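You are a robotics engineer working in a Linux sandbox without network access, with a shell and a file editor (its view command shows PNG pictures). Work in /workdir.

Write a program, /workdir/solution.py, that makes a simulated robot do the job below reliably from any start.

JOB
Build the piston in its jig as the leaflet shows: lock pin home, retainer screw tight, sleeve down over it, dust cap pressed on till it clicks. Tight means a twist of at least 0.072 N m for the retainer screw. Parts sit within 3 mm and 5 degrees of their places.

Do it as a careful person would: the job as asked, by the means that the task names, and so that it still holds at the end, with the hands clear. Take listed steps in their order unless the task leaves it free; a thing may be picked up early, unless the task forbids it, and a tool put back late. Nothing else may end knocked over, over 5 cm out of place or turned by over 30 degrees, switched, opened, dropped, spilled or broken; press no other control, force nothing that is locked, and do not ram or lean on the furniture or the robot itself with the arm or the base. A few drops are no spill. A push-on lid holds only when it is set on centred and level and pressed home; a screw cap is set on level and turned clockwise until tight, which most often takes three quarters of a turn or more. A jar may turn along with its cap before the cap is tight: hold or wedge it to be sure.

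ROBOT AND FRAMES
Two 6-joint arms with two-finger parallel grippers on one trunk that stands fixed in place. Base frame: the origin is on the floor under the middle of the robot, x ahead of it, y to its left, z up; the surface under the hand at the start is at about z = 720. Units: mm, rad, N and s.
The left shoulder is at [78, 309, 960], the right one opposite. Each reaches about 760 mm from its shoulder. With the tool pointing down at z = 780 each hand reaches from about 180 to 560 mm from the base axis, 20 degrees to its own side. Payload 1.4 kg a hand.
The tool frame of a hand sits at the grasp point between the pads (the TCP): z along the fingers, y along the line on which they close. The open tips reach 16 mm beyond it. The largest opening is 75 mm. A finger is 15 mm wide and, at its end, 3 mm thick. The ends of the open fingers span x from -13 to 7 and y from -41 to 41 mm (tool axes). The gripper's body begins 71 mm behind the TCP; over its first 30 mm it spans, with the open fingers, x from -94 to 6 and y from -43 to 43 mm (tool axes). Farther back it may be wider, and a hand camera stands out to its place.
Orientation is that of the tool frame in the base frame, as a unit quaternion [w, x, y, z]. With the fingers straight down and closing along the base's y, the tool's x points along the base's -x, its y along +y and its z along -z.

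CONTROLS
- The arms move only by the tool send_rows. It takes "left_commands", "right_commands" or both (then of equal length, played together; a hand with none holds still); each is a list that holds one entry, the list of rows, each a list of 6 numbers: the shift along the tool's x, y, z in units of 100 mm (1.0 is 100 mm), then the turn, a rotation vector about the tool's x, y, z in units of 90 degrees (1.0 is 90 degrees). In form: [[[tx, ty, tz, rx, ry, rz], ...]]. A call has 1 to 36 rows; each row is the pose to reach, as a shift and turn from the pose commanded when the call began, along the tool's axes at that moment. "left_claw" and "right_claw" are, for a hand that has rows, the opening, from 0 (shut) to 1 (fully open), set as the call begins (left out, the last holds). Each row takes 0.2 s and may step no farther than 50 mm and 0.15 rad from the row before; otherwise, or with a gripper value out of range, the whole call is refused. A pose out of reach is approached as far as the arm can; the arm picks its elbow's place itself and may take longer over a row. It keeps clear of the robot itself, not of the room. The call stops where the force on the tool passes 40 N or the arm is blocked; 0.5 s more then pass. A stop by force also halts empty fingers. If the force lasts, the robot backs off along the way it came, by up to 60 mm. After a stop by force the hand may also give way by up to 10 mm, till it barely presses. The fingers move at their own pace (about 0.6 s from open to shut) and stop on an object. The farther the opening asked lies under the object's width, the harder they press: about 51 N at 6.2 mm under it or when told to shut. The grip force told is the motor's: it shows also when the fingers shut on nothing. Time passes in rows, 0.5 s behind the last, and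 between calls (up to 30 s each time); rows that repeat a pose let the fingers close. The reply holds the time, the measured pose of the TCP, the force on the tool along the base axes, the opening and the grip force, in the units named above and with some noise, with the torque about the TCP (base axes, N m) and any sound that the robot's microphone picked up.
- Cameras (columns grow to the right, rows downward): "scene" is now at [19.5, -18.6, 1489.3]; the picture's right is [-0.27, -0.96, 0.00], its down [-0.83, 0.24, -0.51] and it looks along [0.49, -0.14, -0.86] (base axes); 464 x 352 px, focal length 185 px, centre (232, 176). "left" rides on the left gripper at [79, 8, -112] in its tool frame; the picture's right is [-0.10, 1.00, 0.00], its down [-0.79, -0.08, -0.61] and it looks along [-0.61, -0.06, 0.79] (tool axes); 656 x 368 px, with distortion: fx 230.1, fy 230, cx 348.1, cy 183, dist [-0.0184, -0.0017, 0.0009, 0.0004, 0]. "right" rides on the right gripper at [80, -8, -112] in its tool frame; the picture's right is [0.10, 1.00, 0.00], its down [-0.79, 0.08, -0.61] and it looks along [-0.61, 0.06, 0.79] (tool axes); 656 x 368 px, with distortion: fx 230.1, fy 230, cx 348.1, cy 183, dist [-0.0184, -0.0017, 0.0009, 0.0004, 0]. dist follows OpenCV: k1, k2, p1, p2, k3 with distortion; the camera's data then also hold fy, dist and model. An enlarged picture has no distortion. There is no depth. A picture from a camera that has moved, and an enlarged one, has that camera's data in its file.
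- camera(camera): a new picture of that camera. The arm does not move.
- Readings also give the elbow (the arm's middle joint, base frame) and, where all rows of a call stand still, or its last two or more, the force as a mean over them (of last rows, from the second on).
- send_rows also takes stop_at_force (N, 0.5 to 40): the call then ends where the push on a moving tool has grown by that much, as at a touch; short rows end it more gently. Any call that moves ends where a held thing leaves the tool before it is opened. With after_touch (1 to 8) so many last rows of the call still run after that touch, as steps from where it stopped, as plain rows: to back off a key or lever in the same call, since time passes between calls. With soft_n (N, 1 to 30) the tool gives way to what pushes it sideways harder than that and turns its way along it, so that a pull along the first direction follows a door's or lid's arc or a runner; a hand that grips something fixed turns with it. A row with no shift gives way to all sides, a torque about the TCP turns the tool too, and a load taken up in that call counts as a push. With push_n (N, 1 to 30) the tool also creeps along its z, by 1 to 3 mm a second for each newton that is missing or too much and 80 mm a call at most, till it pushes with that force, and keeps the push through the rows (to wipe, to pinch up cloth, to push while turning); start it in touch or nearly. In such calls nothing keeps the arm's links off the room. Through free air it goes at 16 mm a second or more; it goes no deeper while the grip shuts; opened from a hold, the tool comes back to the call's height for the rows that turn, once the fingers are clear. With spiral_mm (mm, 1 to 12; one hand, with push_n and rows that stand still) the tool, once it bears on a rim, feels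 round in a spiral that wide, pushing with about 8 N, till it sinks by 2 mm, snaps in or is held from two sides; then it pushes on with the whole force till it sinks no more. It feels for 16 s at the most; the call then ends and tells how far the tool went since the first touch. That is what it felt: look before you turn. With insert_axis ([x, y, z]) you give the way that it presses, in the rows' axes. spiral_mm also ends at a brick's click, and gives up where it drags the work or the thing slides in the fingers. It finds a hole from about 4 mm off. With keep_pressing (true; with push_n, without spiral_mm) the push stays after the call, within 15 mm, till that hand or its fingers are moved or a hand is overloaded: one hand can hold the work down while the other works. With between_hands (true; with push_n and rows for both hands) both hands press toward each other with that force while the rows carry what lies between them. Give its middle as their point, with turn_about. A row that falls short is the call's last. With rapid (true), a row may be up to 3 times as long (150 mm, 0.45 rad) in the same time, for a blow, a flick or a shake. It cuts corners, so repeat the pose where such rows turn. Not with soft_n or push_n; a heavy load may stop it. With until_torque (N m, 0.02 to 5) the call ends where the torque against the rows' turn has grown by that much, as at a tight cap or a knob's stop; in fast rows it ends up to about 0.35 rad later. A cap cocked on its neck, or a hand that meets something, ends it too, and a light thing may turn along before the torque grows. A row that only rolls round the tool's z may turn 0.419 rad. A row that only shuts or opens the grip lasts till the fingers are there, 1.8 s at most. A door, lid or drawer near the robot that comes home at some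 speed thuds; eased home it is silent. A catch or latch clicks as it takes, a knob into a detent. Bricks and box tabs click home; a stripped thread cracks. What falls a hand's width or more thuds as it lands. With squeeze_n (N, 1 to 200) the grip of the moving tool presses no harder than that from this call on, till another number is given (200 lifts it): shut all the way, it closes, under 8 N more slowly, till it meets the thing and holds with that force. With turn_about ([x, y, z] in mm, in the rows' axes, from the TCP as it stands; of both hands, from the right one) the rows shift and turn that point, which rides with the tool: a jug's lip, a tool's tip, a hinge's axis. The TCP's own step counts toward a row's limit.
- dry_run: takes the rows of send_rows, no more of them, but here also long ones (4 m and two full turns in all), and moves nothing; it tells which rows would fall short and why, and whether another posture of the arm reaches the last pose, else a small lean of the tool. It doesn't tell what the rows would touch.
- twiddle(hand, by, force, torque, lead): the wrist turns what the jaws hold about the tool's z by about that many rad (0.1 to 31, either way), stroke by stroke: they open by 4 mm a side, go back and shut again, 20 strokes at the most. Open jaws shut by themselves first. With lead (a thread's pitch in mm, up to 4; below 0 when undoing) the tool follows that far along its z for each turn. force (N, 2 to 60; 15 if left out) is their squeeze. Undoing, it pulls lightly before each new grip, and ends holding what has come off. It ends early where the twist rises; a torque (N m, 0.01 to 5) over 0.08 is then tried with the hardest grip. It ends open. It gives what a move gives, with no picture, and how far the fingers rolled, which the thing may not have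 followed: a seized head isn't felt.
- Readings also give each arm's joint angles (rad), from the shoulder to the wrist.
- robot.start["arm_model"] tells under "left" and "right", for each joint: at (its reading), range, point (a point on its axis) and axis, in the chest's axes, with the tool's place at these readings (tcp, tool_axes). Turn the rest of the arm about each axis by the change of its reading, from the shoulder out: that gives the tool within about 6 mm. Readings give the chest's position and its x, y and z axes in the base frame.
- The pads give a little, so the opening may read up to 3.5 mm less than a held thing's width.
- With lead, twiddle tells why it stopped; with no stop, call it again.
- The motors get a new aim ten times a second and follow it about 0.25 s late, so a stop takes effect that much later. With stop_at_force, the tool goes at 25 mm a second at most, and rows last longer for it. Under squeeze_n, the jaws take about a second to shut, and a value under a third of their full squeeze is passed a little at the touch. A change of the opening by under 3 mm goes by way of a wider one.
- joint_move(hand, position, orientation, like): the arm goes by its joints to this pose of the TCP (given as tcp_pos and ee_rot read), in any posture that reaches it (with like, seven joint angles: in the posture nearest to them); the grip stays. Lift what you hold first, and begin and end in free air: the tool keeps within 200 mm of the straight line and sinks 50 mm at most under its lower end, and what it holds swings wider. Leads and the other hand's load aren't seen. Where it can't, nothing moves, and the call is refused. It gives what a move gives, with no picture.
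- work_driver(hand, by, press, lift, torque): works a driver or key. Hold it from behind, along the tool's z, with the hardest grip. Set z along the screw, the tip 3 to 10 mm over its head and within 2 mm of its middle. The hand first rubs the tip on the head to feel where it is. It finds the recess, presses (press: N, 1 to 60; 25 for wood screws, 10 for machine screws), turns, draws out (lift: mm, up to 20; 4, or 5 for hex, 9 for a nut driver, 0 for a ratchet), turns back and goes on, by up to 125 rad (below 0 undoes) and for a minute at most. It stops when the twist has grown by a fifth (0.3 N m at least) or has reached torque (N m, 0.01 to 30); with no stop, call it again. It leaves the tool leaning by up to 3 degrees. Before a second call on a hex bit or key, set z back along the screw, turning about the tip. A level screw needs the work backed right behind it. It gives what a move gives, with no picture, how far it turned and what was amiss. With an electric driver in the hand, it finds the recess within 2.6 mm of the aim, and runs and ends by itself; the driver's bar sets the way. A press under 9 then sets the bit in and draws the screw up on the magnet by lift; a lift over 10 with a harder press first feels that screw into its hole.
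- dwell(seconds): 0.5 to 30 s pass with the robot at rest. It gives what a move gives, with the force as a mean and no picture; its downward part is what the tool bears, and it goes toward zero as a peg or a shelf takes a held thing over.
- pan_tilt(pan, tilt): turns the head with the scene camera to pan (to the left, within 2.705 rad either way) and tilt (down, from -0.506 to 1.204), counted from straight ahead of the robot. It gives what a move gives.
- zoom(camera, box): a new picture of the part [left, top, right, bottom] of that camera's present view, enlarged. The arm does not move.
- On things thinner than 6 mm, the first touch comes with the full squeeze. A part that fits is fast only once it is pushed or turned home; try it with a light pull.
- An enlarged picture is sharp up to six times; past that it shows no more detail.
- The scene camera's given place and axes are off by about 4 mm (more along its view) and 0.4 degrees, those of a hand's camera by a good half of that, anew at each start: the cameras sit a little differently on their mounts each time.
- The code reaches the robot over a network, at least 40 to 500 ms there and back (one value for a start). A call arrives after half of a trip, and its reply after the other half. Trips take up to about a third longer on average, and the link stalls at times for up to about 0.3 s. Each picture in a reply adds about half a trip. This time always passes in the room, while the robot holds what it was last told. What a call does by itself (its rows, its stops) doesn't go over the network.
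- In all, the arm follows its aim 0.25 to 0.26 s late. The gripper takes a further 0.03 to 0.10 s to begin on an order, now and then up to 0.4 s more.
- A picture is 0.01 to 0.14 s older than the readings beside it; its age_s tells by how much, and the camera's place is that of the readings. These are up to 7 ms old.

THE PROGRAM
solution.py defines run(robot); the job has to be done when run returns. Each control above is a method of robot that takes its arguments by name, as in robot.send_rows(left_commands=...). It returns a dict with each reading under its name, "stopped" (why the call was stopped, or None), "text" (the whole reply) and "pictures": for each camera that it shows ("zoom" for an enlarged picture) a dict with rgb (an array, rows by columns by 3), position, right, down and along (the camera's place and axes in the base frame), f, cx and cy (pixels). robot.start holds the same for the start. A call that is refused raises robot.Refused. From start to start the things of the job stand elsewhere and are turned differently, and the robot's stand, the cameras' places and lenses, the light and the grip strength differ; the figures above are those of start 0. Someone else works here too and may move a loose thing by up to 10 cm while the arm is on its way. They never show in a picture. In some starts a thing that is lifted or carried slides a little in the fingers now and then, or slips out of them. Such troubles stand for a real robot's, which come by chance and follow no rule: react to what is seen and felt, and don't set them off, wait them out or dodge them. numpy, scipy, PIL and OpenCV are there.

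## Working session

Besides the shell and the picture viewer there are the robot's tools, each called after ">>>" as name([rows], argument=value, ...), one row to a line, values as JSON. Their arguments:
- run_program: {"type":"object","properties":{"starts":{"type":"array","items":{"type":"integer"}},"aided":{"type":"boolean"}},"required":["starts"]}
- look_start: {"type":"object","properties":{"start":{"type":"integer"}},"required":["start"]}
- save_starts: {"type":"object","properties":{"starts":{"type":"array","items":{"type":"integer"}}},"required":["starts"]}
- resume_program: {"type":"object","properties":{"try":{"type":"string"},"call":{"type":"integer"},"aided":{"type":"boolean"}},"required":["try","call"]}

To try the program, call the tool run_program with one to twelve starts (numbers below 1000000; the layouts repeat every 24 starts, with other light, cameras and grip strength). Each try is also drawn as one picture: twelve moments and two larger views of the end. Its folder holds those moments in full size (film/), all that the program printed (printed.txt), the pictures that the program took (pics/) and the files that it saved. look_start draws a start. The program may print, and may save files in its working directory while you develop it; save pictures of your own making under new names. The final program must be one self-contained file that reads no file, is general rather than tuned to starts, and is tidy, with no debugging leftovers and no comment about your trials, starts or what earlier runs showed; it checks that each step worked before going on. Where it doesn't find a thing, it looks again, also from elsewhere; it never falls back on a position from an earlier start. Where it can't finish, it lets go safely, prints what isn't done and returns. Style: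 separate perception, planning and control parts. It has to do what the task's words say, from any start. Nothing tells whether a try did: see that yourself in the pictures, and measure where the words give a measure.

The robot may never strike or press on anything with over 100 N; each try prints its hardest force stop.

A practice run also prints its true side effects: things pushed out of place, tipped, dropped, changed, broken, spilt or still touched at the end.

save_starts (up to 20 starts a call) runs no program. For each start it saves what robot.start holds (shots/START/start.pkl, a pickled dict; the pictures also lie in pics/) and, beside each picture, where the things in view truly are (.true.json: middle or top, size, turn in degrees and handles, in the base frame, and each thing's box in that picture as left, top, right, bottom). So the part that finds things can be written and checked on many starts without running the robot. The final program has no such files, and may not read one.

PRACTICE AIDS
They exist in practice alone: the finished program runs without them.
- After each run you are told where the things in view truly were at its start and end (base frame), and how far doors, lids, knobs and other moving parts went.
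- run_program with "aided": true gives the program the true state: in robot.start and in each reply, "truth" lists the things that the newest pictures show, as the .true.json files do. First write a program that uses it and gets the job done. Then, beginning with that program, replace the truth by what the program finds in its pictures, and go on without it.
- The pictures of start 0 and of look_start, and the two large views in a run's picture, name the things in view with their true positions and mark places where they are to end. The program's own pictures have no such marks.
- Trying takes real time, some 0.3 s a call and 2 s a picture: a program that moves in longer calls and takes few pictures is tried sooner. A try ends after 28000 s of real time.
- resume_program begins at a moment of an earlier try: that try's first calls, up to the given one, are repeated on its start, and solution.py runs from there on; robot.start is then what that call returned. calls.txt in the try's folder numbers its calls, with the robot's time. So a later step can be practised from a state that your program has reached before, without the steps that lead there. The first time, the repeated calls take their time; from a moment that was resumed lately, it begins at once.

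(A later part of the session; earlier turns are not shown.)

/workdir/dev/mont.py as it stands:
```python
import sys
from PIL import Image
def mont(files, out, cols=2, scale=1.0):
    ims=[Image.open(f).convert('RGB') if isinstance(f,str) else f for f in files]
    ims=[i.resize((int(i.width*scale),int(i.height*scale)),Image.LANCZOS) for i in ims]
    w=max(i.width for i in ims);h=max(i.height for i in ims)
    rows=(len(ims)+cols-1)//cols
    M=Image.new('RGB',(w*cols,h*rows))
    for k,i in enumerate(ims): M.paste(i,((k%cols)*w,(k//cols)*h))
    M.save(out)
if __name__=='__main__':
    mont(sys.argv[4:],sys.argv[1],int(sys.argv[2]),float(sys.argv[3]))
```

```bash
cd /workdir; cat src/50_arm.py src/60_cell.py
```

```text
# ======================================================================================================
# Control
# ======================================================================================================

OPEN = 75.0


def camera_pose(picture):
    axes = np.transpose([picture[key] for key in ("right", "down", "along")])
    return frame(Rotation.from_matrix(axes).as_matrix(), picture["position"])


class Arm:
    """An arm and its gripper. It keeps track of what was commanded, and allows for the joints' friction and droop."""

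    BAND = np.array([0.22, 1.3, 0.7, 0.75, 0.65, 0.7]) * DEG
    RUN_UP = np.array([0.55, 0.7, 0.7, 1.0, 1.0, 1.0]) * DEG
    JITTER = np.array([0.07, 0.13, 0.13, 0.17, 0.17, 0.08]) * DEG
    SHAKE = np.array([0, 0, 0, 1.6, 1.6, 2.0]) * DEG
    STIFFNESS = np.array([80, 80, 80, 5, 5, 5]) * 1e3

    def __init__(self, robot, side):
        start = robot.start
        self.robot, self.side = robot, side
        chest = frame(np.transpose(start["chest axes"]), start["chest position"])
        self.kinematics = Kinematics(start["arm_model"][side], chest)
        self.lens = {key: start["pictures"][side][key] for key in ("f", "cx", "cy")}
        self.lens["size"] = np.array(start["pictures"][side]["rgb"].shape[1::-1])
        self.droop, self.band, self.play = np.zeros(6), self.BAND.copy(), np.zeros(6)
        self.aim = None
        self.load, self.grip = None, None
        self.clicked = False
        self.reserved = []
        self.other = None
        self.given_mount = inv(self.read(start)) @ camera_pose(start["pictures"][side])
        self.model = ArmModel(self.kinematics, self.given_mount)

    def read(self, reply):
        """Takes in the readings of a reply; gives the tool's pose as read."""
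        w, *xyz = reply[self.side + "_ee_rot"]
        T = frame(Rotation.from_quat([*xyz, w]).as_matrix(), reply[self.side + "_tcp_pos"])
        self.q = self.kinematics.nearest(self.kinematics.from_readings(reply[self.side + "_joint angles"]), T)
        self.width = reply[self.side + "_gripper_width"]
        self.force = np.array(reply[self.side + "_force"])
        self.moment = np.array(reply[self.side + "_moment"])
        self.clicked |= any(sound in str(reply.get("heard")) for sound in ("snap", "click"))
        return T

    def read_camera(self, picture):
        """The camera's place in a picture shows whether the arm has crept since the last readings."""
        self.q = self.kinematics.nearest(self.q, camera_pose(picture) @ inv(self.given_mount))

    @property
    def is_empty(self):
        return self.width < 2

    @property
    def posture(self):
        """The joints' angles behind the play of their gears."""
        return self.q - self.play

    @property
    def tool(self):
        return self.model.tool(self.posture)

    @property
    def camera(self):
        return self.tool @ self.model.mount

    def reach_for(self, T):
        q = self.model.solve(T)
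        if (self.kinematics.slack(q) < -0.02).any():
            raise Trouble(f"the {self.side} arm cannot reach there")
        return q

    def jump(self, q):
        """Goes to a posture by the robot's own joint move, which also makes the command known again."""
        T = self.kinematics.pose(q + self.droop)
        x, y, z, w = Rotation.from_matrix(T[:3, :3]).as_quat()
        before = self.q
        self.read(self.robot.joint_move(hand=self.side, position=T[:3, 3].tolist(), orientation=[w, x, y, z],
                                        like=self.kinematics.to_readings(q + self.droop)))
        self.aim = q + self.droop
        self.play = np.clip(self.play + self.q - before, -self.model.SLACK, self.model.SLACK)

    def send(self, aims, opening=None, **options):
        """Commands the postures, one a row. Raises Trouble if the robot stops the call or the load is lost."""
        rows = [self.aim]
        for aim in aims:
            step = untwist(inv(self.kinematics.pose(rows[-1])) @ self.kinematics.pose(aim))
            rows += list(np.linspace(rows[-1], aim, int(max(norm(step[:3]) / 46, norm(step[3:]) / 0.135)) + 2)[1:])
        if opening is not None:
            options[self.side + "_claw"] = float(np.clip(opening / OPEN, 0, 1))
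        for chunk in np.array_split(np.array(rows[1:]), (len(rows) + 34) // 36):
            steps = untwist(inv(self.kinematics.pose(self.aim)) @ self.kinematics.pose(chunk))
            commands = [(steps / np.repeat([100, np.pi / 2], 3)).tolist()]
            reply = self.robot.send_rows(**{self.side + "_commands": commands}, **options)
            q = self.q
            for self.aim in chunk:
                moved = np.clip(q, self.aim - self.droop - self.band, self.aim - self.droop + self.band)
                q, self.play = moved, np.clip(self.play + moved - q, -self.model.SLACK, self.model.SLACK)
            self.read(reply)
            cut_short = reply["stopped"] or "out of reach" in reply["text"] and "out of reach"
            if cut_short:
                self.start_afresh(reply)
            if self.load and self.is_empty:
                raise Trouble(f"the {self.load} slipped out of the fingers")
            if cut_short:
                raise Stopped(f"the {self.side} arm was stopped: {cut_short}")

    def start_afresh(self, reply):
        """After a stop the robot has changed the commands of both arms; this makes them known again."""
        self.other.read(reply)
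        for arm, q in ((self, self.q), (self.other, self.other.q)):
            arm.aim = q
            with contextlib.suppress(self.robot.Refused):
                arm.jump(q)

    def aim_for(self, q, ways):
        """The command under which joints that come along these ways end at q; a way of 0 leaves a joint stuck."""
        return q + self.droop + ways * (self.band + self.model.SLACK) + (ways == 0) * self.play

    def strain(self, q, point, force):
        """By how much the joints give way when a point of the tool presses with that force."""
        return force @ self.kinematics.jacobian(q, point)[:3] / self.STIFFNESS

    def note_lag(self, goal, ways):
        """Learns droop and friction from where joints that came along these ways through free air have stopped."""
        lag = (goal - self.posture) * (ways != 0)
        lag *= np.where(abs(lag) > 2.5 * self.JITTER, 0.8, 0.45)
        band = np.clip(self.band + 0.4 * ways * lag, 0.5 * self.BAND, 1.8 * self.BAND)
        self.droop, self.band = self.droop + lag - ways * (band - self.band), band
        strain = self.aim - self.q
        self.droop = np.clip(self.droop, strain - 1.5 * self.band, strain + 1.5 * self.band)

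    def follow(self, postures, speed=200.0, free=True, press=np.zeros(3), **options):
        """Moves through the postures at about that speed (mm/s), easing in and out; gives the joints' last ways.

        free says that it touches nothing; press is a force that the fingertips keep up on the way.
        """
        path = np.vstack([self.posture, postures])
        legs = np.diff(path, axis=0)
        lengths = norm(legs * LEVERS, axis=1) + 1e-6
        along = np.r_[0, np.cumsum(lengths)]
        t = np.linspace(0, 1, int(along[-1] / (0.2 * speed) * 1.25) + 4)[1:]
        stations = along[-1] * (t - 0.1 * np.sin(2 * np.pi * t))
        leg = np.minimum(np.searchsorted(along, stations) - 1, len(legs) - 1)
        rows = path[leg] + legs[leg] * ((stations - along[leg]) / lengths[leg])[:, None]
        ways = np.sign(legs) * (abs(legs) * len(legs) > 0.6 * self.JITTER + 0.1 * DEG)
        strain = np.array([self.strain(q, 14 * Z, press) for q in rows]) if press.any() else 0
        self.send(self.aim_for(rows, ways[leg]) + strain, **options)
        if free:
            self.note_lag(path[-1], (abs(legs[-1]) * len(legs) > self.RUN_UP) * ways[-1])
        return ways[-1]

    def line(self, T, speed=60.0, free=True, **options):
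        """Moves the tool straight to a pose."""
        start = self.tool
        poses = between(start, T, int(norm(T[:3, 3] - start[:3, 3]) / 15) + 1)[1:]
        self.follow(self.reach_for(poses), speed, free, **options)

    def nudge(self, steps, ways):
        """Sets single joints anew: each backs off and creeps along its way to its goal, while the others stick."""
        ways = ways * (steps != 0)
        goal = self.posture + steps
        back = ways * np.maximum(self.RUN_UP + 2 * self.model.SLACK, ways * steps)
        aims = [self.aim_for(goal - back, -ways)] * 2 + list(self.aim_for(np.linspace(goal - back, goal, 7), ways))
        self.send(aims)
        self.note_lag(goal, ways)

    def lead_joint(self, point, way):
        """The joint that alone carries a point of the tool most nearly along a way, and its turn for each mm of it."""
        J = self.kinematics.jacobian(self.posture, point)[:3]
        lead = np.argmax(abs(way @ unit(J.T).T) * (norm(J, axis=0) > 120) + [0, 0.05, 0, 0, 0, 0])
        return lead, 1 / (way @ J[:, lead])

    def miss(self, T, point, way, gap, tolerance):
        """How far the tool is from standing a gap before the pose T on the lead joint's arc, and each joint's effect.

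        Both count in units of the tolerance, which is a distance and an angle.
        """
        lead, rate = self.lead_joint(point, way)
        now = self.model.tool(self.posture + np.eye(6)[lead] * rate * gap)
        J = self.kinematics.jacobian(self.posture, point)
        miss = np.r_[place(T, point) - place(now, point), rotation_vector(T[:3, :3] @ now[:3, :3].T)]
        weights = np.diag(1 / np.repeat(tolerance, 3))
        weights[:3, :3] -= np.outer(unit(J[:3, lead]), unit(J[:3, lead])) * (1 / tolerance[0] - 0.3)
        return weights @ miss, weights @ J

    def line_up(self, T, point, way, gap, tolerance, content=1.0, tries=10):
        """Sets the tool so that one joint alone can carry it into the pose T. Gives whether it had to move."""
        for attempt in range(tries):
            miss, J = self.miss(T, point, way, gap, tolerance)
            if max(norm(miss[:3]), norm(miss[3:])) < (1 + 0.06 * attempt if attempt else content):
                return attempt > 0
            if norm(miss[:3]) * tolerance[0] > 5 or norm(miss[3:]) * tolerance[1] > 2 * DEG:
                lead, rate = self.lead_joint(point, way)
                self.line(self.model.tool(self.reach_for(T) - np.eye(6)[lead] * rate * gap))
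            else:
                along = way @ unit(self.kinematics.jacobian(self.posture, point)[:3].T).T
                self.nudge(best_steps(J, miss, self.JITTER), np.where(abs(along) > 0.25, np.sign(along), 1))
        return True

    def advance(self, T, point, way, beyond=0.0, free=False):
        """Turns the lead joint alone, until a point of the tool is as far along the way as T has it, or beyond."""
        lead, rate = self.lead_joint(point, way)
        steps = np.eye(6)[lead] * rate * (self.behind(T, point, way) + beyond)
        goal = self.posture + steps
        self.send(self.aim_for(np.linspace(self.posture, goal, 7), np.sign(steps)))
        if free:
            self.note_lag(goal, np.sign(steps))

    def lean(self, T, point, force, shake=False, rows=5):
        """Goes for the pose T and, where a point of the tool is held up, presses there with that force and no other."""
        goal = self.reach_for(T)
        strain = self.strain(self.posture, point, force)
        ways = np.clip((goal - self.posture + strain) / (0.25 * DEG), -1, 1)
        aim = self.aim_for(goal, ways) + strain
        phases = np.arange(8)[:, None] * np.pi / 2 + [0, 0, 0, 0, 1.6, 0.8]
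        self.send([*np.linspace(self.aim, aim, rows + 1)[1:], *(aim + self.SHAKE * np.sin(phases))[:8 * shake], aim])

    def feed(self, T, point, way, limit, stride=9.0, enough=1.0, until_click=False):
        """Works a point of the tool along a way to the pose T. Where it sticks, it is pressed and urged onto the axis."""
        least, level, aside = self.behind(T, point, way), 0, np.zeros(3)
        forces = [0, 1.2, 2, 2, *np.geomspace(3, limit, 2 + round(limit / 5)), limit]
        for _ in range(45):
            if least < enough or level == len(forces) or until_click and self.clicked:
                break
            force = min(forces[level], limit)
            try:
                self.lean(shift(-way * max(least - (4 if level else stride), -1)) @ T, point, force * way + aside, level > 1)
            except Stopped:
                break
            off = place(T, point) - place(self.tool, point)
            gain = least - way @ off
            if gain > 1.5 or way @ off < enough:
                least, level, aside = way @ off, max(level - (gain > 7), 0), 0.3 * aside
            else:
                level += 1
                aside = aside + 0.3 * (off - way * (way @ off)) * (level > 1)
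                aside *= min(1, 0.8 * max(force, 1) / max(norm(aside), 1e-6))

    def twist_felt(self, point, ways):
        """The tool's twist about the upright through a point (N m): the mean of the reading and of what the joints' strain shows."""
        J = self.kinematics.jacobian(self.posture, point)[[0, 1, 2, 5]] / self.STIFFNESS / self.JITTER
        strain = (self.aim - self.q - self.droop - ways * self.band) / self.JITTER
        read = np.cross(self.tool[:3, :3] @ point, self.force)[2] - 1000 * self.moment[2]
        return (np.linalg.lstsq(J.T, strain, rcond=None)[0][3] + read) / 2000

    def behind(self, T, point, way):
        return way @ (place(T, point) - place(self.tool, point))

    def relax(self, **options):
        """Takes the strain out of the joints where they stand."""
        self.send(np.linspace(self.aim, self.q + self.droop, 4)[1:], **options)

    def set_jaws(self, opening, **options):
        self.send([self.q + self.droop] * 7, opening, **options)


def best_steps(J, miss, jitter):
    """The turns of at most four joints that are expected to leave the least of a miss."""
    best, least = None, np.inf
    for count in (1, 2, 3, 4):
        for chosen in map(list, itertools.combinations(range(6), count)):
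            steps = np.zeros(6)
            steps[chosen] = np.linalg.lstsq(J[:, chosen], miss, rcond=None)[0]
            left = np.sum((miss - J @ steps) ** 2) + np.sum((J * jitter)[:, chosen] ** 2)
            if left < least:
                best, least = steps, left
    return best
class Cell:
    """The robot at its bench: what it knows, and the moves that all steps share."""

    def __init__(self, robot):
        self.bench = Bench()
        self.arms = [Arm(robot, side) for side in ("left", "right")]
        self.arms[0].other, self.arms[1].other = self.arms[::-1]
        self.eyes = Eyes(robot, self.bench, self.arms)
        self.planner = Planner(self.bench, self.arms)
        self.grasps = GraspPlanner(self.planner)

    def parking(self, arm):
        return arm.kinematics.solve(shift([250, np.copysign(450, arm.kinematics.base[1]), 990]) @ DOWN)

    def go(self, arm, q, speed=220.0):
        if norm((q - arm.posture) * LEVERS) > 3:
            arm.follow(self.planner.route(arm, q), speed)

    def park(self, arm):
        if norm((self.parking(arm) - arm.posture) * LEVERS) > 40:
            self.go(arm, self.parking(arm), 260)

    def park_both(self):
        for arm in sorted(self.arms, key=lambda arm: -arm.tool[2, 3]):
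            self.park(arm)

    def watch(self, arm, target, but):
        """Brings a hand to where it sees the target; gives a list with that hand, or an empty one."""
        q = self.planner.lookout(arm, target, but)
        if q is None:
            return []
        self.go(arm, q)
        return [arm]

    def wake(self):
        """Finds the things, and learns where the hands truly are."""
        for arm in self.arms:
            arm.jump(self.parking(arm))
            if arm.width < OPEN - 1:
                arm.set_jaws(OPEN)
            self.eyes.fit_mount(arm)
        for pan in (0.0, -0.15, 0.15):
            self.eyes.face_bench(pan)
            self.eyes.survey()
            if all(name in self.bench.poses for name in ("jig", "driver")):
                break
        if "jig" not in self.bench.poses:
            raise Trouble("the jig is not to be found")
        jig = self.bench.poses["jig"]
        self.bench.poses["jig"] = shift([*jig[:2, 3], TABLE]) @ spin(Z, bearing(jig[:3, 0]))
        for arm in self.arms:
            self.calibrate(arm)
            self.park(arm)

    def calibrate(self, arm, count=8):
        """Shows the jig to a hand's camera from postures that differ as much as they can."""
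        target = place(self.bench.poses["jig"], 45 * Z)
        sights = arm.model.sights
        for _ in range(3 * count):
            if len(sights) >= count:
                return
            first = len(sights) < 2
            q, eyes = self.planner.viewpoints(arm, target, (250, 330) if first else (190, 280), 58 if first else 40, but=["jig"])
            way = unit(eyes - target)
            q = q[(way[:, 2] > 0.35) & (way[:, 2] < 0.9) & (way[:, 0] < 0.3)]
            apart = norm((q[:, None] - ([s[0] for s in sights] or [arm.posture])) * [1.5, 1, 1, 1, 1, 0.6], axis=2).min(1)
            order = np.argsort(-apart if sights else apart)
            with contextlib.suppress(Trouble):
                if len(order):
                    arm.follow(self.planner.route(arm, q[self.planner.random.choice(order[:4])], 55 if first else 30), 260)
                    self.eyes.sight_jig(arm, (45, 28, 20, 14)[min(len(sights), 3)])
        raise Trouble(f"the {arm.side} camera does not make out the jig")

    def overlook(self, target, distances, but=()):
        """Brings a hand over a spot on the table; gives that hand, if one can get there."""
        arm, q = self.planner.overlook(target, distances, but)
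        if arm:
            self.park(arm.other)
            if arm.width < OPEN - 1:
                arm.set_jaws(OPEN)
            self.go(arm, q)
        return arm

    def search(self, name):
        """Looks for a loose thing with the head's camera, then with the hands', first where the head cannot see."""
        bench, eyes, kind = self.bench, self.eyes, KINDS[name]
        self.park_both()
        view = overview = eyes.survey_again()
        x, y = grid(*(np.arange(low, high, 20.0) for low, high in AREA.T))
        spots = np.c_[x, y, np.full(len(x), TABLE + 8)]
        near = norm(spots[:, None] - spots[::3], axis=2) < 90
        chance = np.where(view.screened(spots), 10.0, 1.0) * (np.min([p.distance(spots + 5 * Z) for p in bench.prisms()], 0) > 0)
        chance *= 1 + 19 * (norm(spots - eyes.last_seen.get(name, 0), axis=1) < 160)
        for _ in range(14):
            eyes.pick_out(view, name, kind.fallen)
            if name in bench.poses:
                arm = self.overlook(bench.middle(name), (170, 240), [name])
                if not arm or eyes.examine(arm, name, fallen=True):
                    return
                eyes.forget(name, refuted=True)
                if view is not overview:
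                    view = overview
                    continue
            around = near[:, (chance @ near).argmax()]
            target = np.average(spots[around], 0, chance[around] + 1e-9)
            chance[around] *= 0.5
            arm = self.overlook(target, (220, 330))
            if arm:
                view = eyes.look(arm, target, 130)
                chance[view.inside(view.project(spots), 30) & ~view.screened(spots) & (norm(spots - target, axis=1) < 150)] *= 0.05
        raise Trouble(f"the {name} is not to be found")
```

```bash
cd /workdir; cat src/61_handling.py src/62_fitting.py src/70_job.py
```

```text
class Handling:
    """Picks parts up and lays them down."""

    SIGHT = 50.0

    def __init__(self, cell):
        self.cell, self.bench, self.eyes, self.planner = cell, cell.bench, cell.eyes, cell.planner
        self.move, self.origin = None, None

    def fetch(self, part):
        """Ends with the part in a hand that can seat it; gives that hand's move."""
        for _ in range(7):
            move = self.approach(part)
            self.pick_up(move)
            if move.seats:
                return move
            self.lay_down(move, move.goal)
            if move.topples:
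                self.eyes.forget(move.part.name)
        raise Trouble(f"the {part.name} does not come to lie so that it can be taken")

    def approach(self, part):
        """Chooses a move and looks at its part from above, until the look bears the choice out."""
        for _ in range(5):
            if part.name not in self.bench.poses:
                self.cell.search(part.name)
            move = self.cell.grasps.choose(part)
            arm, name = move.arm, move.part.name
            believed = move.tool_on(self.bench.poses[name])
            self.cell.park(arm.other)
            if arm.width < OPEN - 1:
                arm.set_jaws(OPEN)
            above = arm.model.solve(np.array([raised(believed, h) for h in self.SIGHT + np.arange(0, 50, 15)]))
            self.cell.go(arm, above[np.minimum(self.planner.clearance(arm, above), 10).argmax()])
            if not self.eyes.examine(arm, name):
                self.eyes.forget(name, refuted=True)
                self.cell.search(name)
                continue
            change = untwist(inv(believed) @ move.tool_on(self.bench.poses[name]))
            if norm(change[:3]) < 12 and norm(change[3:]) < 6 * DEG:
                return move
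        raise Trouble(f"the {part.name} is not to be found")

    def pick_up(self, move):
        arm, name, tips = move.arm, move.part.name, 12 * Z
        T = move.tool_on(self.bench.poses[name])
        arm.line(raised(T, GraspPlanner.LIFT), opening=move.opening)
        arm.line(raised(T, 12), 40)
        self.eyes.refine(arm, name)
        T = move.tool_on(self.bench.poses[name])
        way = unit(T[:3, 3] - raised(T, 1)[:3, 3])
        for attempt in range(5):
            if attempt:
                arm.line(raised(T, 16), 40)
            arm.line(raised(T, 1), 30)
            if arm.behind(T, tips, way) > 1:
                arm.advance(T, tips, way, -0.3)
            if norm(place(arm.tool, tips) - place(T, tips)) < move.hold.leeway * (1 + 0.15 * attempt):
                break
        arm.set_jaws(0, squeeze_n=move.part.squeeze)
        if not -4.5 < arm.width - move.hold.width < 2.5:
            self.let_go(arm, move.opening)
            raise Trouble(f"the fingers did not shut on the {name} as they should")
        del self.bench.poses[name]
        self.move, self.origin = move, T @ inv(move.grasp)
        grip = inv(arm.tool) @ self.origin
        arm.load, arm.grip = name, shift(-place(grip @ move.grasp, tips) * Y) @ grip
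        arm.line(shift(GraspPlanner.LIFT * Z) @ arm.tool, 40, False)
        self.eyes.check_grip(arm)

    def let_go(self, arm, opening):
        """Opens the fingers and draws them away from what they held."""
        arm.relax()
        if arm.load:
            self.bench.poses[arm.load] = arm.tool @ arm.grip
        arm.load = None
        arm.set_jaws(opening)
        arm.line(raised(arm.tool, GraspPlanner.LIFT + 10), 40, False)

    def lay_down(self, move, goal):
        arm, grasps = move.arm, self.cell.grasps
        self.cell.go(arm, arm.reach_for(shift(grasps.LIFT * Z) @ grasps.letting_go(move, goal)), 150)
        self.eyes.check_grip(arm)
        arm.line(shift(-Z) @ grasps.letting_go(move, goal), 30, False)
        self.let_go(arm, min(move.opening, move.hold.width + 18))
        self.bench.poses[move.part.name] = goal

    def free_hands(self):
        """Puts back what a hand holds, and draws the hands away from the things; gives where a lost part fell."""
        fell = None
        for arm in self.cell.arms:
            arm.reserved = []
            if arm.load and arm.is_empty:
                fell = place(arm.tool @ arm.grip, KINDS[arm.load].middle)
                self.eyes.last_seen[arm.load] = np.r_[fell[:2], TABLE]
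                arm.load = None
            if arm.load and self.planner.clearance(arm, arm.posture)[0] > -1:
                self.lay_down(self.move, self.origin)
            elif arm.load or self.planner.clearance(arm, arm.posture)[0] < 5:
                self.let_go(arm, arm.width + 12 * bool(arm.load or not arm.is_empty))
        return fell
class Insertion:
    """Sets the part that a hand holds into its seat, up to where the fingers have to let go."""

    GAP = 5.5

    def __init__(self, cell, move):
        self.cell, self.arm, self.part = cell, move.arm, move.part
        self.turn = inv(cell.bench.seat(move.part)) @ move.goal
        self.way = move.goal[:3, :3] @ move.part.inward
        self.observers = []

    def tool_at(self, distance):
        return self.part.before(self.cell.bench.seat(self.part) @ self.turn, distance) @ inv(self.arm.grip)

    @property
    def tip(self):
        return place(self.arm.grip, self.part.tip)

    @property
    def short(self):
        return self.part.let_go_at(self.arm.grip)

    @property
    def left(self):
        """How far the part still has to go."""
        return self.arm.behind(self.tool_at(0), self.tip, self.way)

    @property
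    def aside(self):
        """How far its tip is beside the seat's axis."""
        return norm(np.cross(place(self.tool_at(0), self.tip) - place(self.arm.tool, self.tip), self.way))

    def has_entered(self):
        return self.left < max(self.part.entry - 2, min(self.short + 1.2, self.part.entry - 0.3)) and self.aside < 6

    def measure(self):
        cell, arm = self.cell, self.arm
        cell.eyes.measure(arm, self.observers, self.part)
        if cell.planner.clearance(arm, arm.reach_for(self.tool_at(self.short)), extra=NO_BALLS, alone=True)[0] < -1.5:
            raise Trouble(f"the {self.part.name} has turned too far in the fingers")

    def carry_out(self):
        """Gives the hands that then see the part."""
        cell, arm, part = self.cell, self.arm, self.part
        if not self.has_entered():
            cell.go(arm, arm.reach_for(self.tool_at(part.entry + 14)), 150)
        arm.reserved = [arm.reach_for(self.tool_at(part.short))]
        self.observers = cell.watch(arm.other, place(self.tool_at(part.entry + 3), self.tip), [part.on])
        arm.reserved = []
        for _ in range(7):
            if not self.has_entered():
                self.enter()
            if self.work_in():
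                return [arm, *self.observers]
            self.withdraw()
        raise Trouble(f"the {part.name} does not go in")

    def work_in(self):
        """Feeds the part on as long as it is seen to be on its way in; gives whether the fingers may let go."""
        arm, part = self.arm, self.part
        hopeful = self.has_entered()
        for _ in range(3):
            before = self.left
            if hopeful:
                arm.feed(self.tool_at(self.short), self.tip, self.way, part.force)
            stuck = hopeful and self.left > max(before - 0.5, self.short + 1)
            arm.relax()
            self.measure()
            if self.left < self.short + part.slack and (self.has_entered() or self.aside < part.tolerance[0]):
                return True
            hopeful = self.has_entered() or self.left < part.entry + 1.5 and self.aside < 2.5 * part.tolerance[0]
            if stuck or not hopeful:
                break
        return False

    def enter(self):
        arm, part = self.arm, self.part
        for content in (1, 1.4, 1.8, 2.2):
            self.measure()
            if not arm.line_up(self.tool_at(max(part.entry - 0.7, self.short)), self.tip, self.way, self.GAP, part.tolerance, content):
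                break
        for beyond in (1.0, 3.0):
            if not self.has_entered():
                arm.advance(self.tool_at(max(part.entry - 4, self.short)), self.tip, self.way, beyond)

    def withdraw(self):
        arm, part = self.arm, self.part
        if self.left < part.entry - 4:
            arm.feed(self.tool_at(part.entry - 4), self.tip, -self.way, part.force, enough=3.0)
        arm.relax()
        arm.line(self.tool_at(part.entry + self.GAP + 4), 30, False)


def push_home(cell, part, limit, beyond):
    """Pushes a part into its seat with shut fingers, with up to that force or till it clicks; gives the hand."""
    now = cell.bench.poses[part.name]
    seat = now @ shift(part.inward * cell.bench.misfit(part)[0])
    move = cell.grasps.choose_push(part, seat)
    arm, way, tips = move.arm, seat[:3, :3] @ part.inward, place(inv(move.grasp), part.shown)
    cell.park(arm.other)
    arm.set_jaws(0, squeeze_n=25)
    cell.go(arm, arm.reach_for(part.before(now, 12) @ move.grasp), 150)
    cell.eyes.set_true(arm)
    arm.line_up(now @ move.grasp, tips, way, 8, (1.2, 2 * DEG))
    arm.feed(part.before(seat, -beyond) @ move.grasp, tips, way, limit, 6.0, until_click=True)
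    arm.relax()
    arm.line(part.before(seat, 25) @ move.grasp, 40, False)
    return arm


class Tightening:
    """Turns the screw home with the fingertips, stroke by stroke; they slide on its head before harm is done."""

    SQUEEZE, OPENING = 46, 21.0
    FREE_TWIST, TIGHT_TWIST = 0.06, 0.06

    def __init__(self, cell):
        self.cell = cell
        self.seat = shift(cell.bench.seat(PARTS["screw"])[:3, 3])
        self.axis = cell.bench.poses["jig"][:3, 3]
        self.arm, long = cell.grasps.choose_stroke(self.seat, cell.arms, 14)
        short = cell.grasps.choose_stroke(self.seat, [self.arm], 6)[1]
        self.long, self.short = inv(self.seat) @ long, inv(self.seat) @ short
        self.drift = np.zeros(3)

    def carry_out(self):
        """Gives the hand, once three of the last four strokes have met the twist of a tight screw."""
        cell, arm = self.cell, self.arm
        cell.park(arm.other)
        arm.set_jaws(self.OPENING)
        cell.go(arm, arm.reach_for(shift(25 * Z) @ self.seat @ self.long[0]), 150)
        stroke, free, tight, missed = self.long, [self.FREE_TWIST] * 2, [], 0
        arm.line(shift(7 * Z) @ self.seat @ stroke[0], 40)
        for _ in range(60):
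            self.seat = cell.eyes.gauge_stack([arm])
            met = self.turn(stroke)
            missed = missed + 1 if met is None else 0
            if met is not None:
                tight.append(met > np.median(free) + self.TIGHT_TWIST)
                free += [met] * (not tight[-1])
            if missed == 4 or sum(tight[-4:]) >= 3:
                break
            stroke = self.short if missed or any(tight[-2:]) else self.long
            self.hover_to(self.seat @ stroke[0])
        arm.line(shift(30 * Z) @ arm.tool, 40, False)
        if sum(tight[-4:]) < 3:
            raise Trouble("the screw does not come tight")
        return arm

    def hover_to(self, T):
        """Takes the open fingers round the screw's head to just over a pose."""
        now, axis = self.arm.tool, self.seat[:3, 3]
        poses = between(now, T, 12)
        tips = place(inv(T), axis)
        poses[:, :3, 3] = axis + 5 * Z - poses[:, :3, :3] @ tips
        self.arm.follow(self.arm.reach_for(poses), 280)

    def turn(self, stroke):
        """One stroke, which ends on the jig's axis. Gives the twist at its end, or None if the fingers lost the head."""
        arm, poses, level = self.arm, self.seat @ stroke, np.array([1, 1, 0])
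        tips = place(inv(poses[0]), self.seat[:3, 3])
        arm.line_up(poses[0], tips, -Z, 4, (1.2, 3 * DEG))
        for beyond in (0.8, 1.5):
            if arm.behind(poses[0], tips, -Z) > 1.2:
                arm.advance(poses[0], tips, -Z, beyond)
        arm.set_jaws(0, squeeze_n=self.SQUEEZE)
        met = None
        if arm.width > 6.2:
            share = np.arange(len(poses))[:, None] / (len(self.long) - 1)
            way = (self.axis - self.seat[:3, 3]) * level - self.drift
            with contextlib.suppress(Stopped):
                ways = arm.follow(arm.reach_for(shift(share * way) @ poses), 220, False, press=-2 * Z)
                self.drift += 0.4 * (place(arm.tool, tips) - self.axis) * level * (stroke is self.long)
                met = -arm.twist_felt(tips, ways) if arm.width > 5.5 else None
        arm.set_jaws(self.OPENING)
        return met
# ======================================================================================================
# The job
# ======================================================================================================

class Job:
    """Mounts the parts one after the other, and looks after each try whether it worked."""

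    TRIES = 6

    def __init__(self, robot):
        self.cell = Cell(robot)
        self.bench, self.eyes = self.cell.bench, self.cell.eyes
        self.handling = Handling(self.cell)
        self.troubles = (Trouble, robot.Refused)
        self.finishes = {"pin": self.push_pin, "screw": self.tighten_screw, "cap": self.press_cap}

    def mount(self, part):
        upset = False
        for arm in self.cell.arms:
            arm.clicked = False
        for _ in range(self.TRIES):
            try:
                if upset:
                    self.recover(part)
                upset = False
                if self.work_on(part):
                    self.bench.mount(part)
                    return
            except self.troubles as trouble:
                print(f"{part.name}: {trouble}")
                self.cell.grasps.failures += [(arm, arm.posture) for arm in self.cell.arms]
                upset = True
        raise Trouble(f"the {part.name} is not home after {self.TRIES} tries")

    def work_on(self, part):
        """Does what is still to be done for a part; gives whether it is then home."""
        finish = self.finishes.get(part.name)
        if not (self.bench.has_entered(part) if finish else self.bench.is_home(part)):
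            move = self.handling.fetch(part)
            arms = Insertion(self.cell, move).carry_out()
            self.handling.let_go(move.arm, move.hold.width + 10)
            self.eyes.inspect(arms, part)
        if finish and not (self.bench.has_entered(part) and finish(part)):
            return False
        return self.bench.is_home(part)

    def recover(self, part):
        """Frees the hands, and looks at the seat if the part may be there; elsewhere it has to be looked for."""
        fell, seat = self.handling.free_hands(), self.bench.seat(part)
        if fell is not None and norm(np.cross(fell - seat[:3, 3], seat[:3, 2])) < 25:
            self.bench.poses[part.name] = seat
        if self.bench.misfit(part)[1] < 25 and self.bench.misfit(part)[0] < part.entry + 20:
            self.look_at(part, [])
        else:
            self.eyes.forget(part.name)

    def look_at(self, part, arms):
        """Measures a part at its seat with the given hands, where they are, and with the others from the side."""
        target = place(self.bench.poses[part.name], part.shown / 2)
        for arm in [arm for arm in self.cell.arms if arm not in arms]:
            arms = arms + self.cell.watch(arm, target, [part.name, part.on])
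        self.eyes.inspect(arms, part)

    def push_pin(self, part):
        if not self.bench.is_home(part):
            self.look_at(part, [push_home(self.cell, part, 5, 2.5)])
        return True

    def tighten_screw(self, part):
        self.look_at(part, [Tightening(self.cell).carry_out()])
        return True

    def press_cap(self, part):
        if not any(arm.clicked for arm in self.cell.arms):
            self.look_at(part, [push_home(self.cell, part, 22, 8)])
        return any(arm.clicked for arm in self.cell.arms)

    def withdraw(self):
        """Leaves the bench with empty hands."""
        for step in (self.handling.free_hands, self.handling.free_hands, self.cell.park_both):
            try:
                step()
            except self.troubles as trouble:
                print(f"While drawing the hands back: {trouble}")


def run(robot):
    job = Job(robot)
    try:
        job.cell.wake()
        for part in PARTS.values():
            job.mount(part)
    except job.troubles as trouble:
        print(f"Giving up: {trouble}")
    job.withdraw()
    missing = [name for name in PARTS if name not in job.bench.mounted]
    print(f"Not done: {', '.join(missing)}" if missing else "The piston is built.")
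```

View /tmp/a.png

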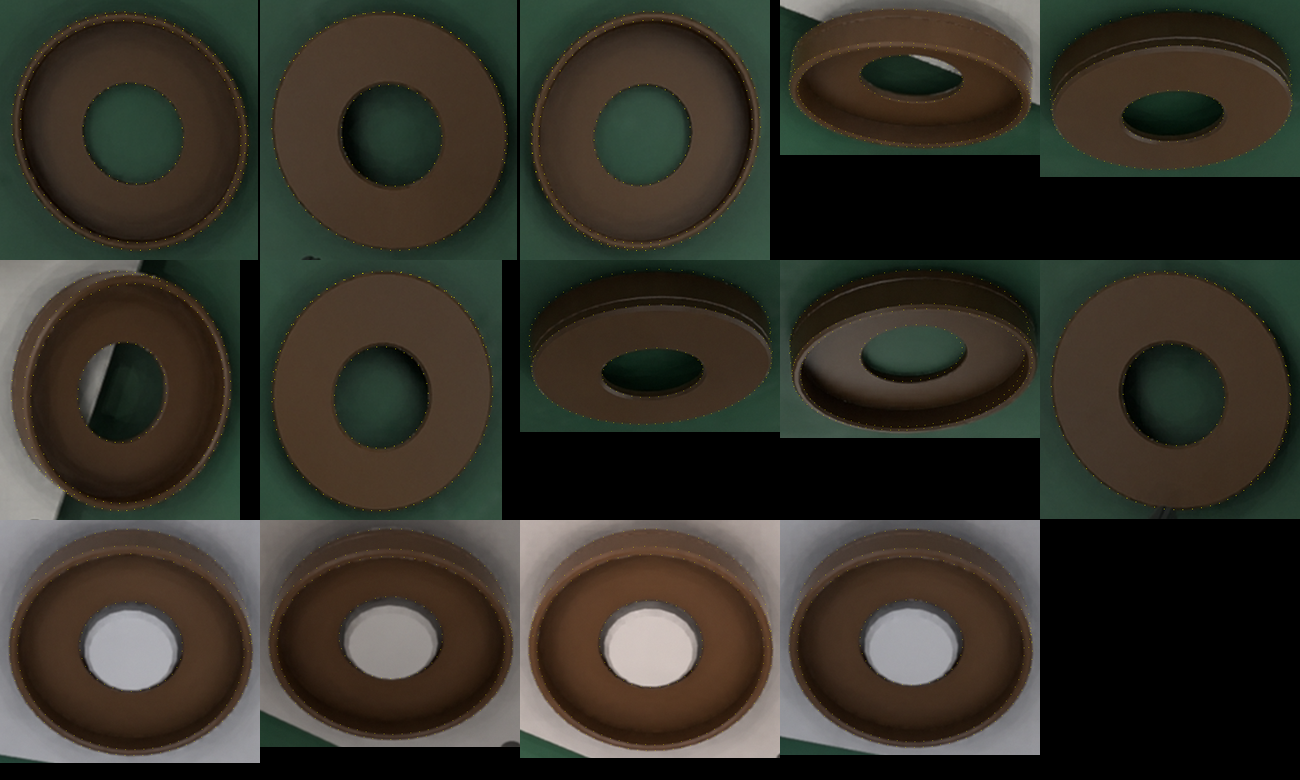

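```bash
cd /workdir/dev; cat t31.py; echo ------; cat t26.py; echo -----; cat dv.py; echo -----; cat vw.py
```

```text
from vw import *
import lib
k=KINDS['seal']; V=[];Ts=[];P=[]
def add(run,pat,flip=None,rot=.05):
    for f in files(run,[pat]):
        v,th=loadv(f); T=th[0][1] if 'ex_' in f or 'st_' in f else th[-1][1]; mid=place(T,k.middle); v.screens=[s for s in v.screens if s[0] is not k.shape]
        v=v.around(mid,33)
        if v is None: continue
        if flip is not None and (T[2,2]<0)!=flip: T=T@shift(k.middle)@DOWN@shift(-k.middle)
        T=Fit([v],k.shape,T,belief(T,8,rot,k.middle),WIDE).pose
        V.append(v);Ts.append(T);P.append(belief(T,3,rot,k.middle))
for p,fl in (('*c311_st*',0),('*c275_st*',1),('*c414_st*',0),('*c250_ex*',0),('*c277_ex*',1),('*c248_st*',0),('*c350_st*',1),('*c352_ex*',1),('*c313_ex*',0),('*c451_st*',1)): add('028_start2',p,bool(fl))
n=len(V)
for r in ('028_start4','028_start10','027_start9','027_start4'): add(r,'*ex_seal*',rot=.02)
par,Ts=bundle(lib.seal_shape,['inner','height','hole','foot','lip','hole_under','floor'],V,Ts,P)
sh=lib.seal_shape(**par)
sheet([draw(v,[(sh,T)],2,True,8) for v,T in zip(V,Ts)][:15],cols=5,size=260)
------
"""offline examine on a saved view"""
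from vw import *
import sys,types
run,ck,pat,name=sys.argv[1:5]
for f in files(run,pat.split(',')):
    c=loadck(glob.glob(f'/workdir/runs/{run}*/ck_{ck}.pkl')[0]); v,th=loadv(f); e=c.eyes; b=c.bench
    b.shapes.update({n:k.shape for n,k in KINDS.items()})
    b.poses[name]=th[0][1]; e.look=lambda *a: v; e.take_in=lambda *a: None
    t0=time.time(); fit=e.examine(c.arms[1],name,fallen=True)
    print(f.split('/')[-1],fit and (round(fit.score,2),place(fit.pose,KINDS[name].middle),fit.pose[:3,2],'gap %.1f'%b.gap(name,fit.pose)),'%.1fs'%(time.time()-t0))
-----
"""dev helpers on top of lib.py"""
from lib import *
import pickle,glob,inspect,time
from PIL import Image
from mont import mont
np.set_printoptions(precision=2,suppress=True,linewidth=190)
def campose(p): return frame(Rotation.from_matrix(np.array([p["right"],p["down"],p["along"]]).T).as_matrix(),p["position"])
def mkview(p): return View(p['rgb'],p['f'],(p['cx'],p['cy']),campose(p))
def load(f): return mkview(pickle.load(open(f,'rb')))
JIG={0:(530,-150),7:(530,-150),8:(530,-150),9:(530,-150),1:(580,-200),2:(480,-150),5:(480,-150),3:(530,50),4:(530,-100),11:(530,-100),6:(480,-100),10:(480,0)}
def jigpose(s): return shift([JIG[s][0]-10,JIG[s][1],720])
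def survey(s):
    d=pickle.load(open(f'/workdir/runs/015_start{s}/survey.pkl','rb')); t=d['tiles']
    v=mkview(dict(t[0],rgb=np.vstack([np.hstack([x['rgb'] for x in t[i:i+3]]) for i in (0,3)])))
    return v,{x['name'].split()[-1]:x for x in d['truth']},d
def draw(v,things,scale=2,crop=True,pad=15):
    im=cv2.resize(v.rgb,None,fx=scale,fy=scale,interpolation=cv2.INTER_CUBIC); U=[]
    for k,(shape,T) in enumerate(things):
        _,uv,n,W,ok=v.outline(shape,T); uv=uv[ok]; U.append(uv)
        for p in (uv+.5)*scale-.5: cv2.circle(im,(int(round(p[0])),int(round(p[1]))),1 if scale>2.5 else 0,[(255,255,0),(0,255,255),(255,0,255)][k%3],-1)
    U=np.vstack(U) if U else []
    if crop and len(U):
        lo=np.maximum((U.min(0)-pad)*scale,0).astype(int); hi=((U.max(0)+pad)*scale).astype(int); im=im[lo[1]:hi[1],lo[0]:hi[0]]
    return Image.fromarray(im)
def sheet(ims,out='/tmp/a.png',cols=5,size=300):
    mont([i.resize((max(1,int(i.width*size/max(i.size))),max(1,int(i.height*size/max(i.size)))),Image.LANCZOS) for i in ims],out,cols)
def bundle(make,free,views,Ts,priors,reaches=(6,4,3,2.5,2,2),psig=2.,par=None):
    """shape parameters shared, one pose per view (priors: information matrices)"""
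    par=dict({k:p.default for k,p in inspect.signature(make).parameters.items()},**(par or {})); p0=dict(par); free=free or list(par); Ts=list(Ts); T0=list(Ts); F=len(free)
    for reach in reaches:
        sh=make(**par); H=np.eye(F)/psig**2; b=np.array([p0[f]-par[f] for f in free])/psig**2; others=[]; keep=[]
        for f in free:
            for e in (.01,-.01):
                o=make(**{**par,f:par[f]+e})
                if len(o.edges(np.ones(3)*99))==len(sh.edges(np.ones(3)*99)): break
            others.append((o,e))
        for k,(v,T) in enumerate(zip(views,Ts)):
            T=Ts[k]=Fit([v],sh,T,priors[k],(reach,),T0[k]).pose; m=Fit.match(v,sh,T,reach)
            if not m: continue
            _,P,px,n,w=m; M=inv(v.pose)@T; eye=inv(M)[:3,3]; E=sh.edges(eye)[:,:3]
            i=np.array([np.abs(E-p).sum(1).argmin() for p in P]); L=place(M,P); r=((px-v.pixels(L))*n).sum(1)
            a=np.c_[n,-(n*L[:,:2]).sum(1)/L[:,2]]*v.focal/L[:,2:]@M[:3,:3]
            J=np.c_[np.array([((o.edges(eye)[i,:3]-P)/e*a).sum(1) for o,e in others]).T,a,np.cross(P,a)]
            w=.25*w/(1+(r/(.35*reach))**2)**2; A=J.T@(J*w[:,None]); g=J.T@(w*r); A[F:,F:]+=priors[k]; g[F:]-=priors[k]@untwist(inv(T0[k])@T)
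            S=np.linalg.solve(A[F:,F:],A[F:,:F]); H+=A[:F,:F]-A[:F,F:]@S; b+=g[:F]-S.T@g[F:]; keep.append((k,S))
        x=np.linalg.solve(H,b)
        for j,f in enumerate(free): par[f]+=x[j]
        for k,S in keep: Ts[k]=Ts[k]@twist(-S@x)
    sd=np.sqrt(np.diag(np.linalg.inv(H))); sh=make(**par)
    print(make.__name__,', '.join(f"{f}={par[f]:.2f}" for f in free),'\n  sd',sd,'edges',np.array([Fit.judge(v,sh,T)[0] for v,T in zip(views,Ts)]))
    return par,Ts
def register(v,T0,reach=40):
    sh=jig_shape(); c=T0[:3,3]
    P=slide(v,sh,shift(c)@spin(v.pose[:3,2],np.array([-4,0,4])*DEG),reach)
    if not P: return None
    f=max((Fit([v],sh,T,belief(T,15,.1),(12,10,8,6,4,3,2,2)) for T in P[:2]),key=lambda f:f.score)
    return f
-----
"""python3 vw.py rundir pattern... [-c cols] [-s scale] [-n no overlay]  -> /tmp/a.png"""
from dv import *
import sys,lib
Shape.tubes=[]
def unpl(p,memo):
    k=p[0]
    if k=='shape': return KINDS[p[1]].shape
    if k=='dict': return {a:unpl(b,memo) for a,b in p[1].items()}
    if k in('list','tuple'): return (list if k=='list' else tuple)(unpl(v,memo) for v in p[1])
    if k=='ref': return memo[p[1]]
    if k=='proxy': return None
    if k=='obj':
        o=memo[p[2]]=object.__new__(getattr(lib,p[1])); vars(o).update(unpl(p[3],memo)); return o
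    return p[1]
def loadv(f):
    d=pickle.load(open(f,'rb')); v=View(d['rgb'],d['f'],d['c'],d['pose']); v.screens=unpl(d['screens'],{}); return v,unpl(d['things'],{})
def loadck(f): return unpl(pickle.load(open(f,'rb'))[1],{})
def files(run,pats): return [f for p in pats for f in sorted(glob.glob(f'/workdir/runs/{run}*/v/{p}*'))]
if __name__=='__main__':
    a=sys.argv[1:]; o={'-c':2,'-s':1.}
    for k in o:
        if k in a: i=a.index(k); o[k]=type(o[k])(a[i+1]); del a[i:i+2]
    no='-n' in a; crop='-k' in a; a=[x for x in a if x not in('-n','-k')]; ims=[]
    for f in files(a[0],a[1:]):
        v,th=loadv(f); print(f.split('/')[-1],end=' ')
        if crop:
            ims.append(draw(v,th,o['-s'],True) if not no else draw(v,th,o['-s'],True))
        else: ims.append(draw(v,[] if no else th,o['-s'],False))
    if crop: sheet(ims,cols=o['-c'],size=1300//o['-c'])
    else: mont(ims,'/tmp/a.png',o['-c'])
```

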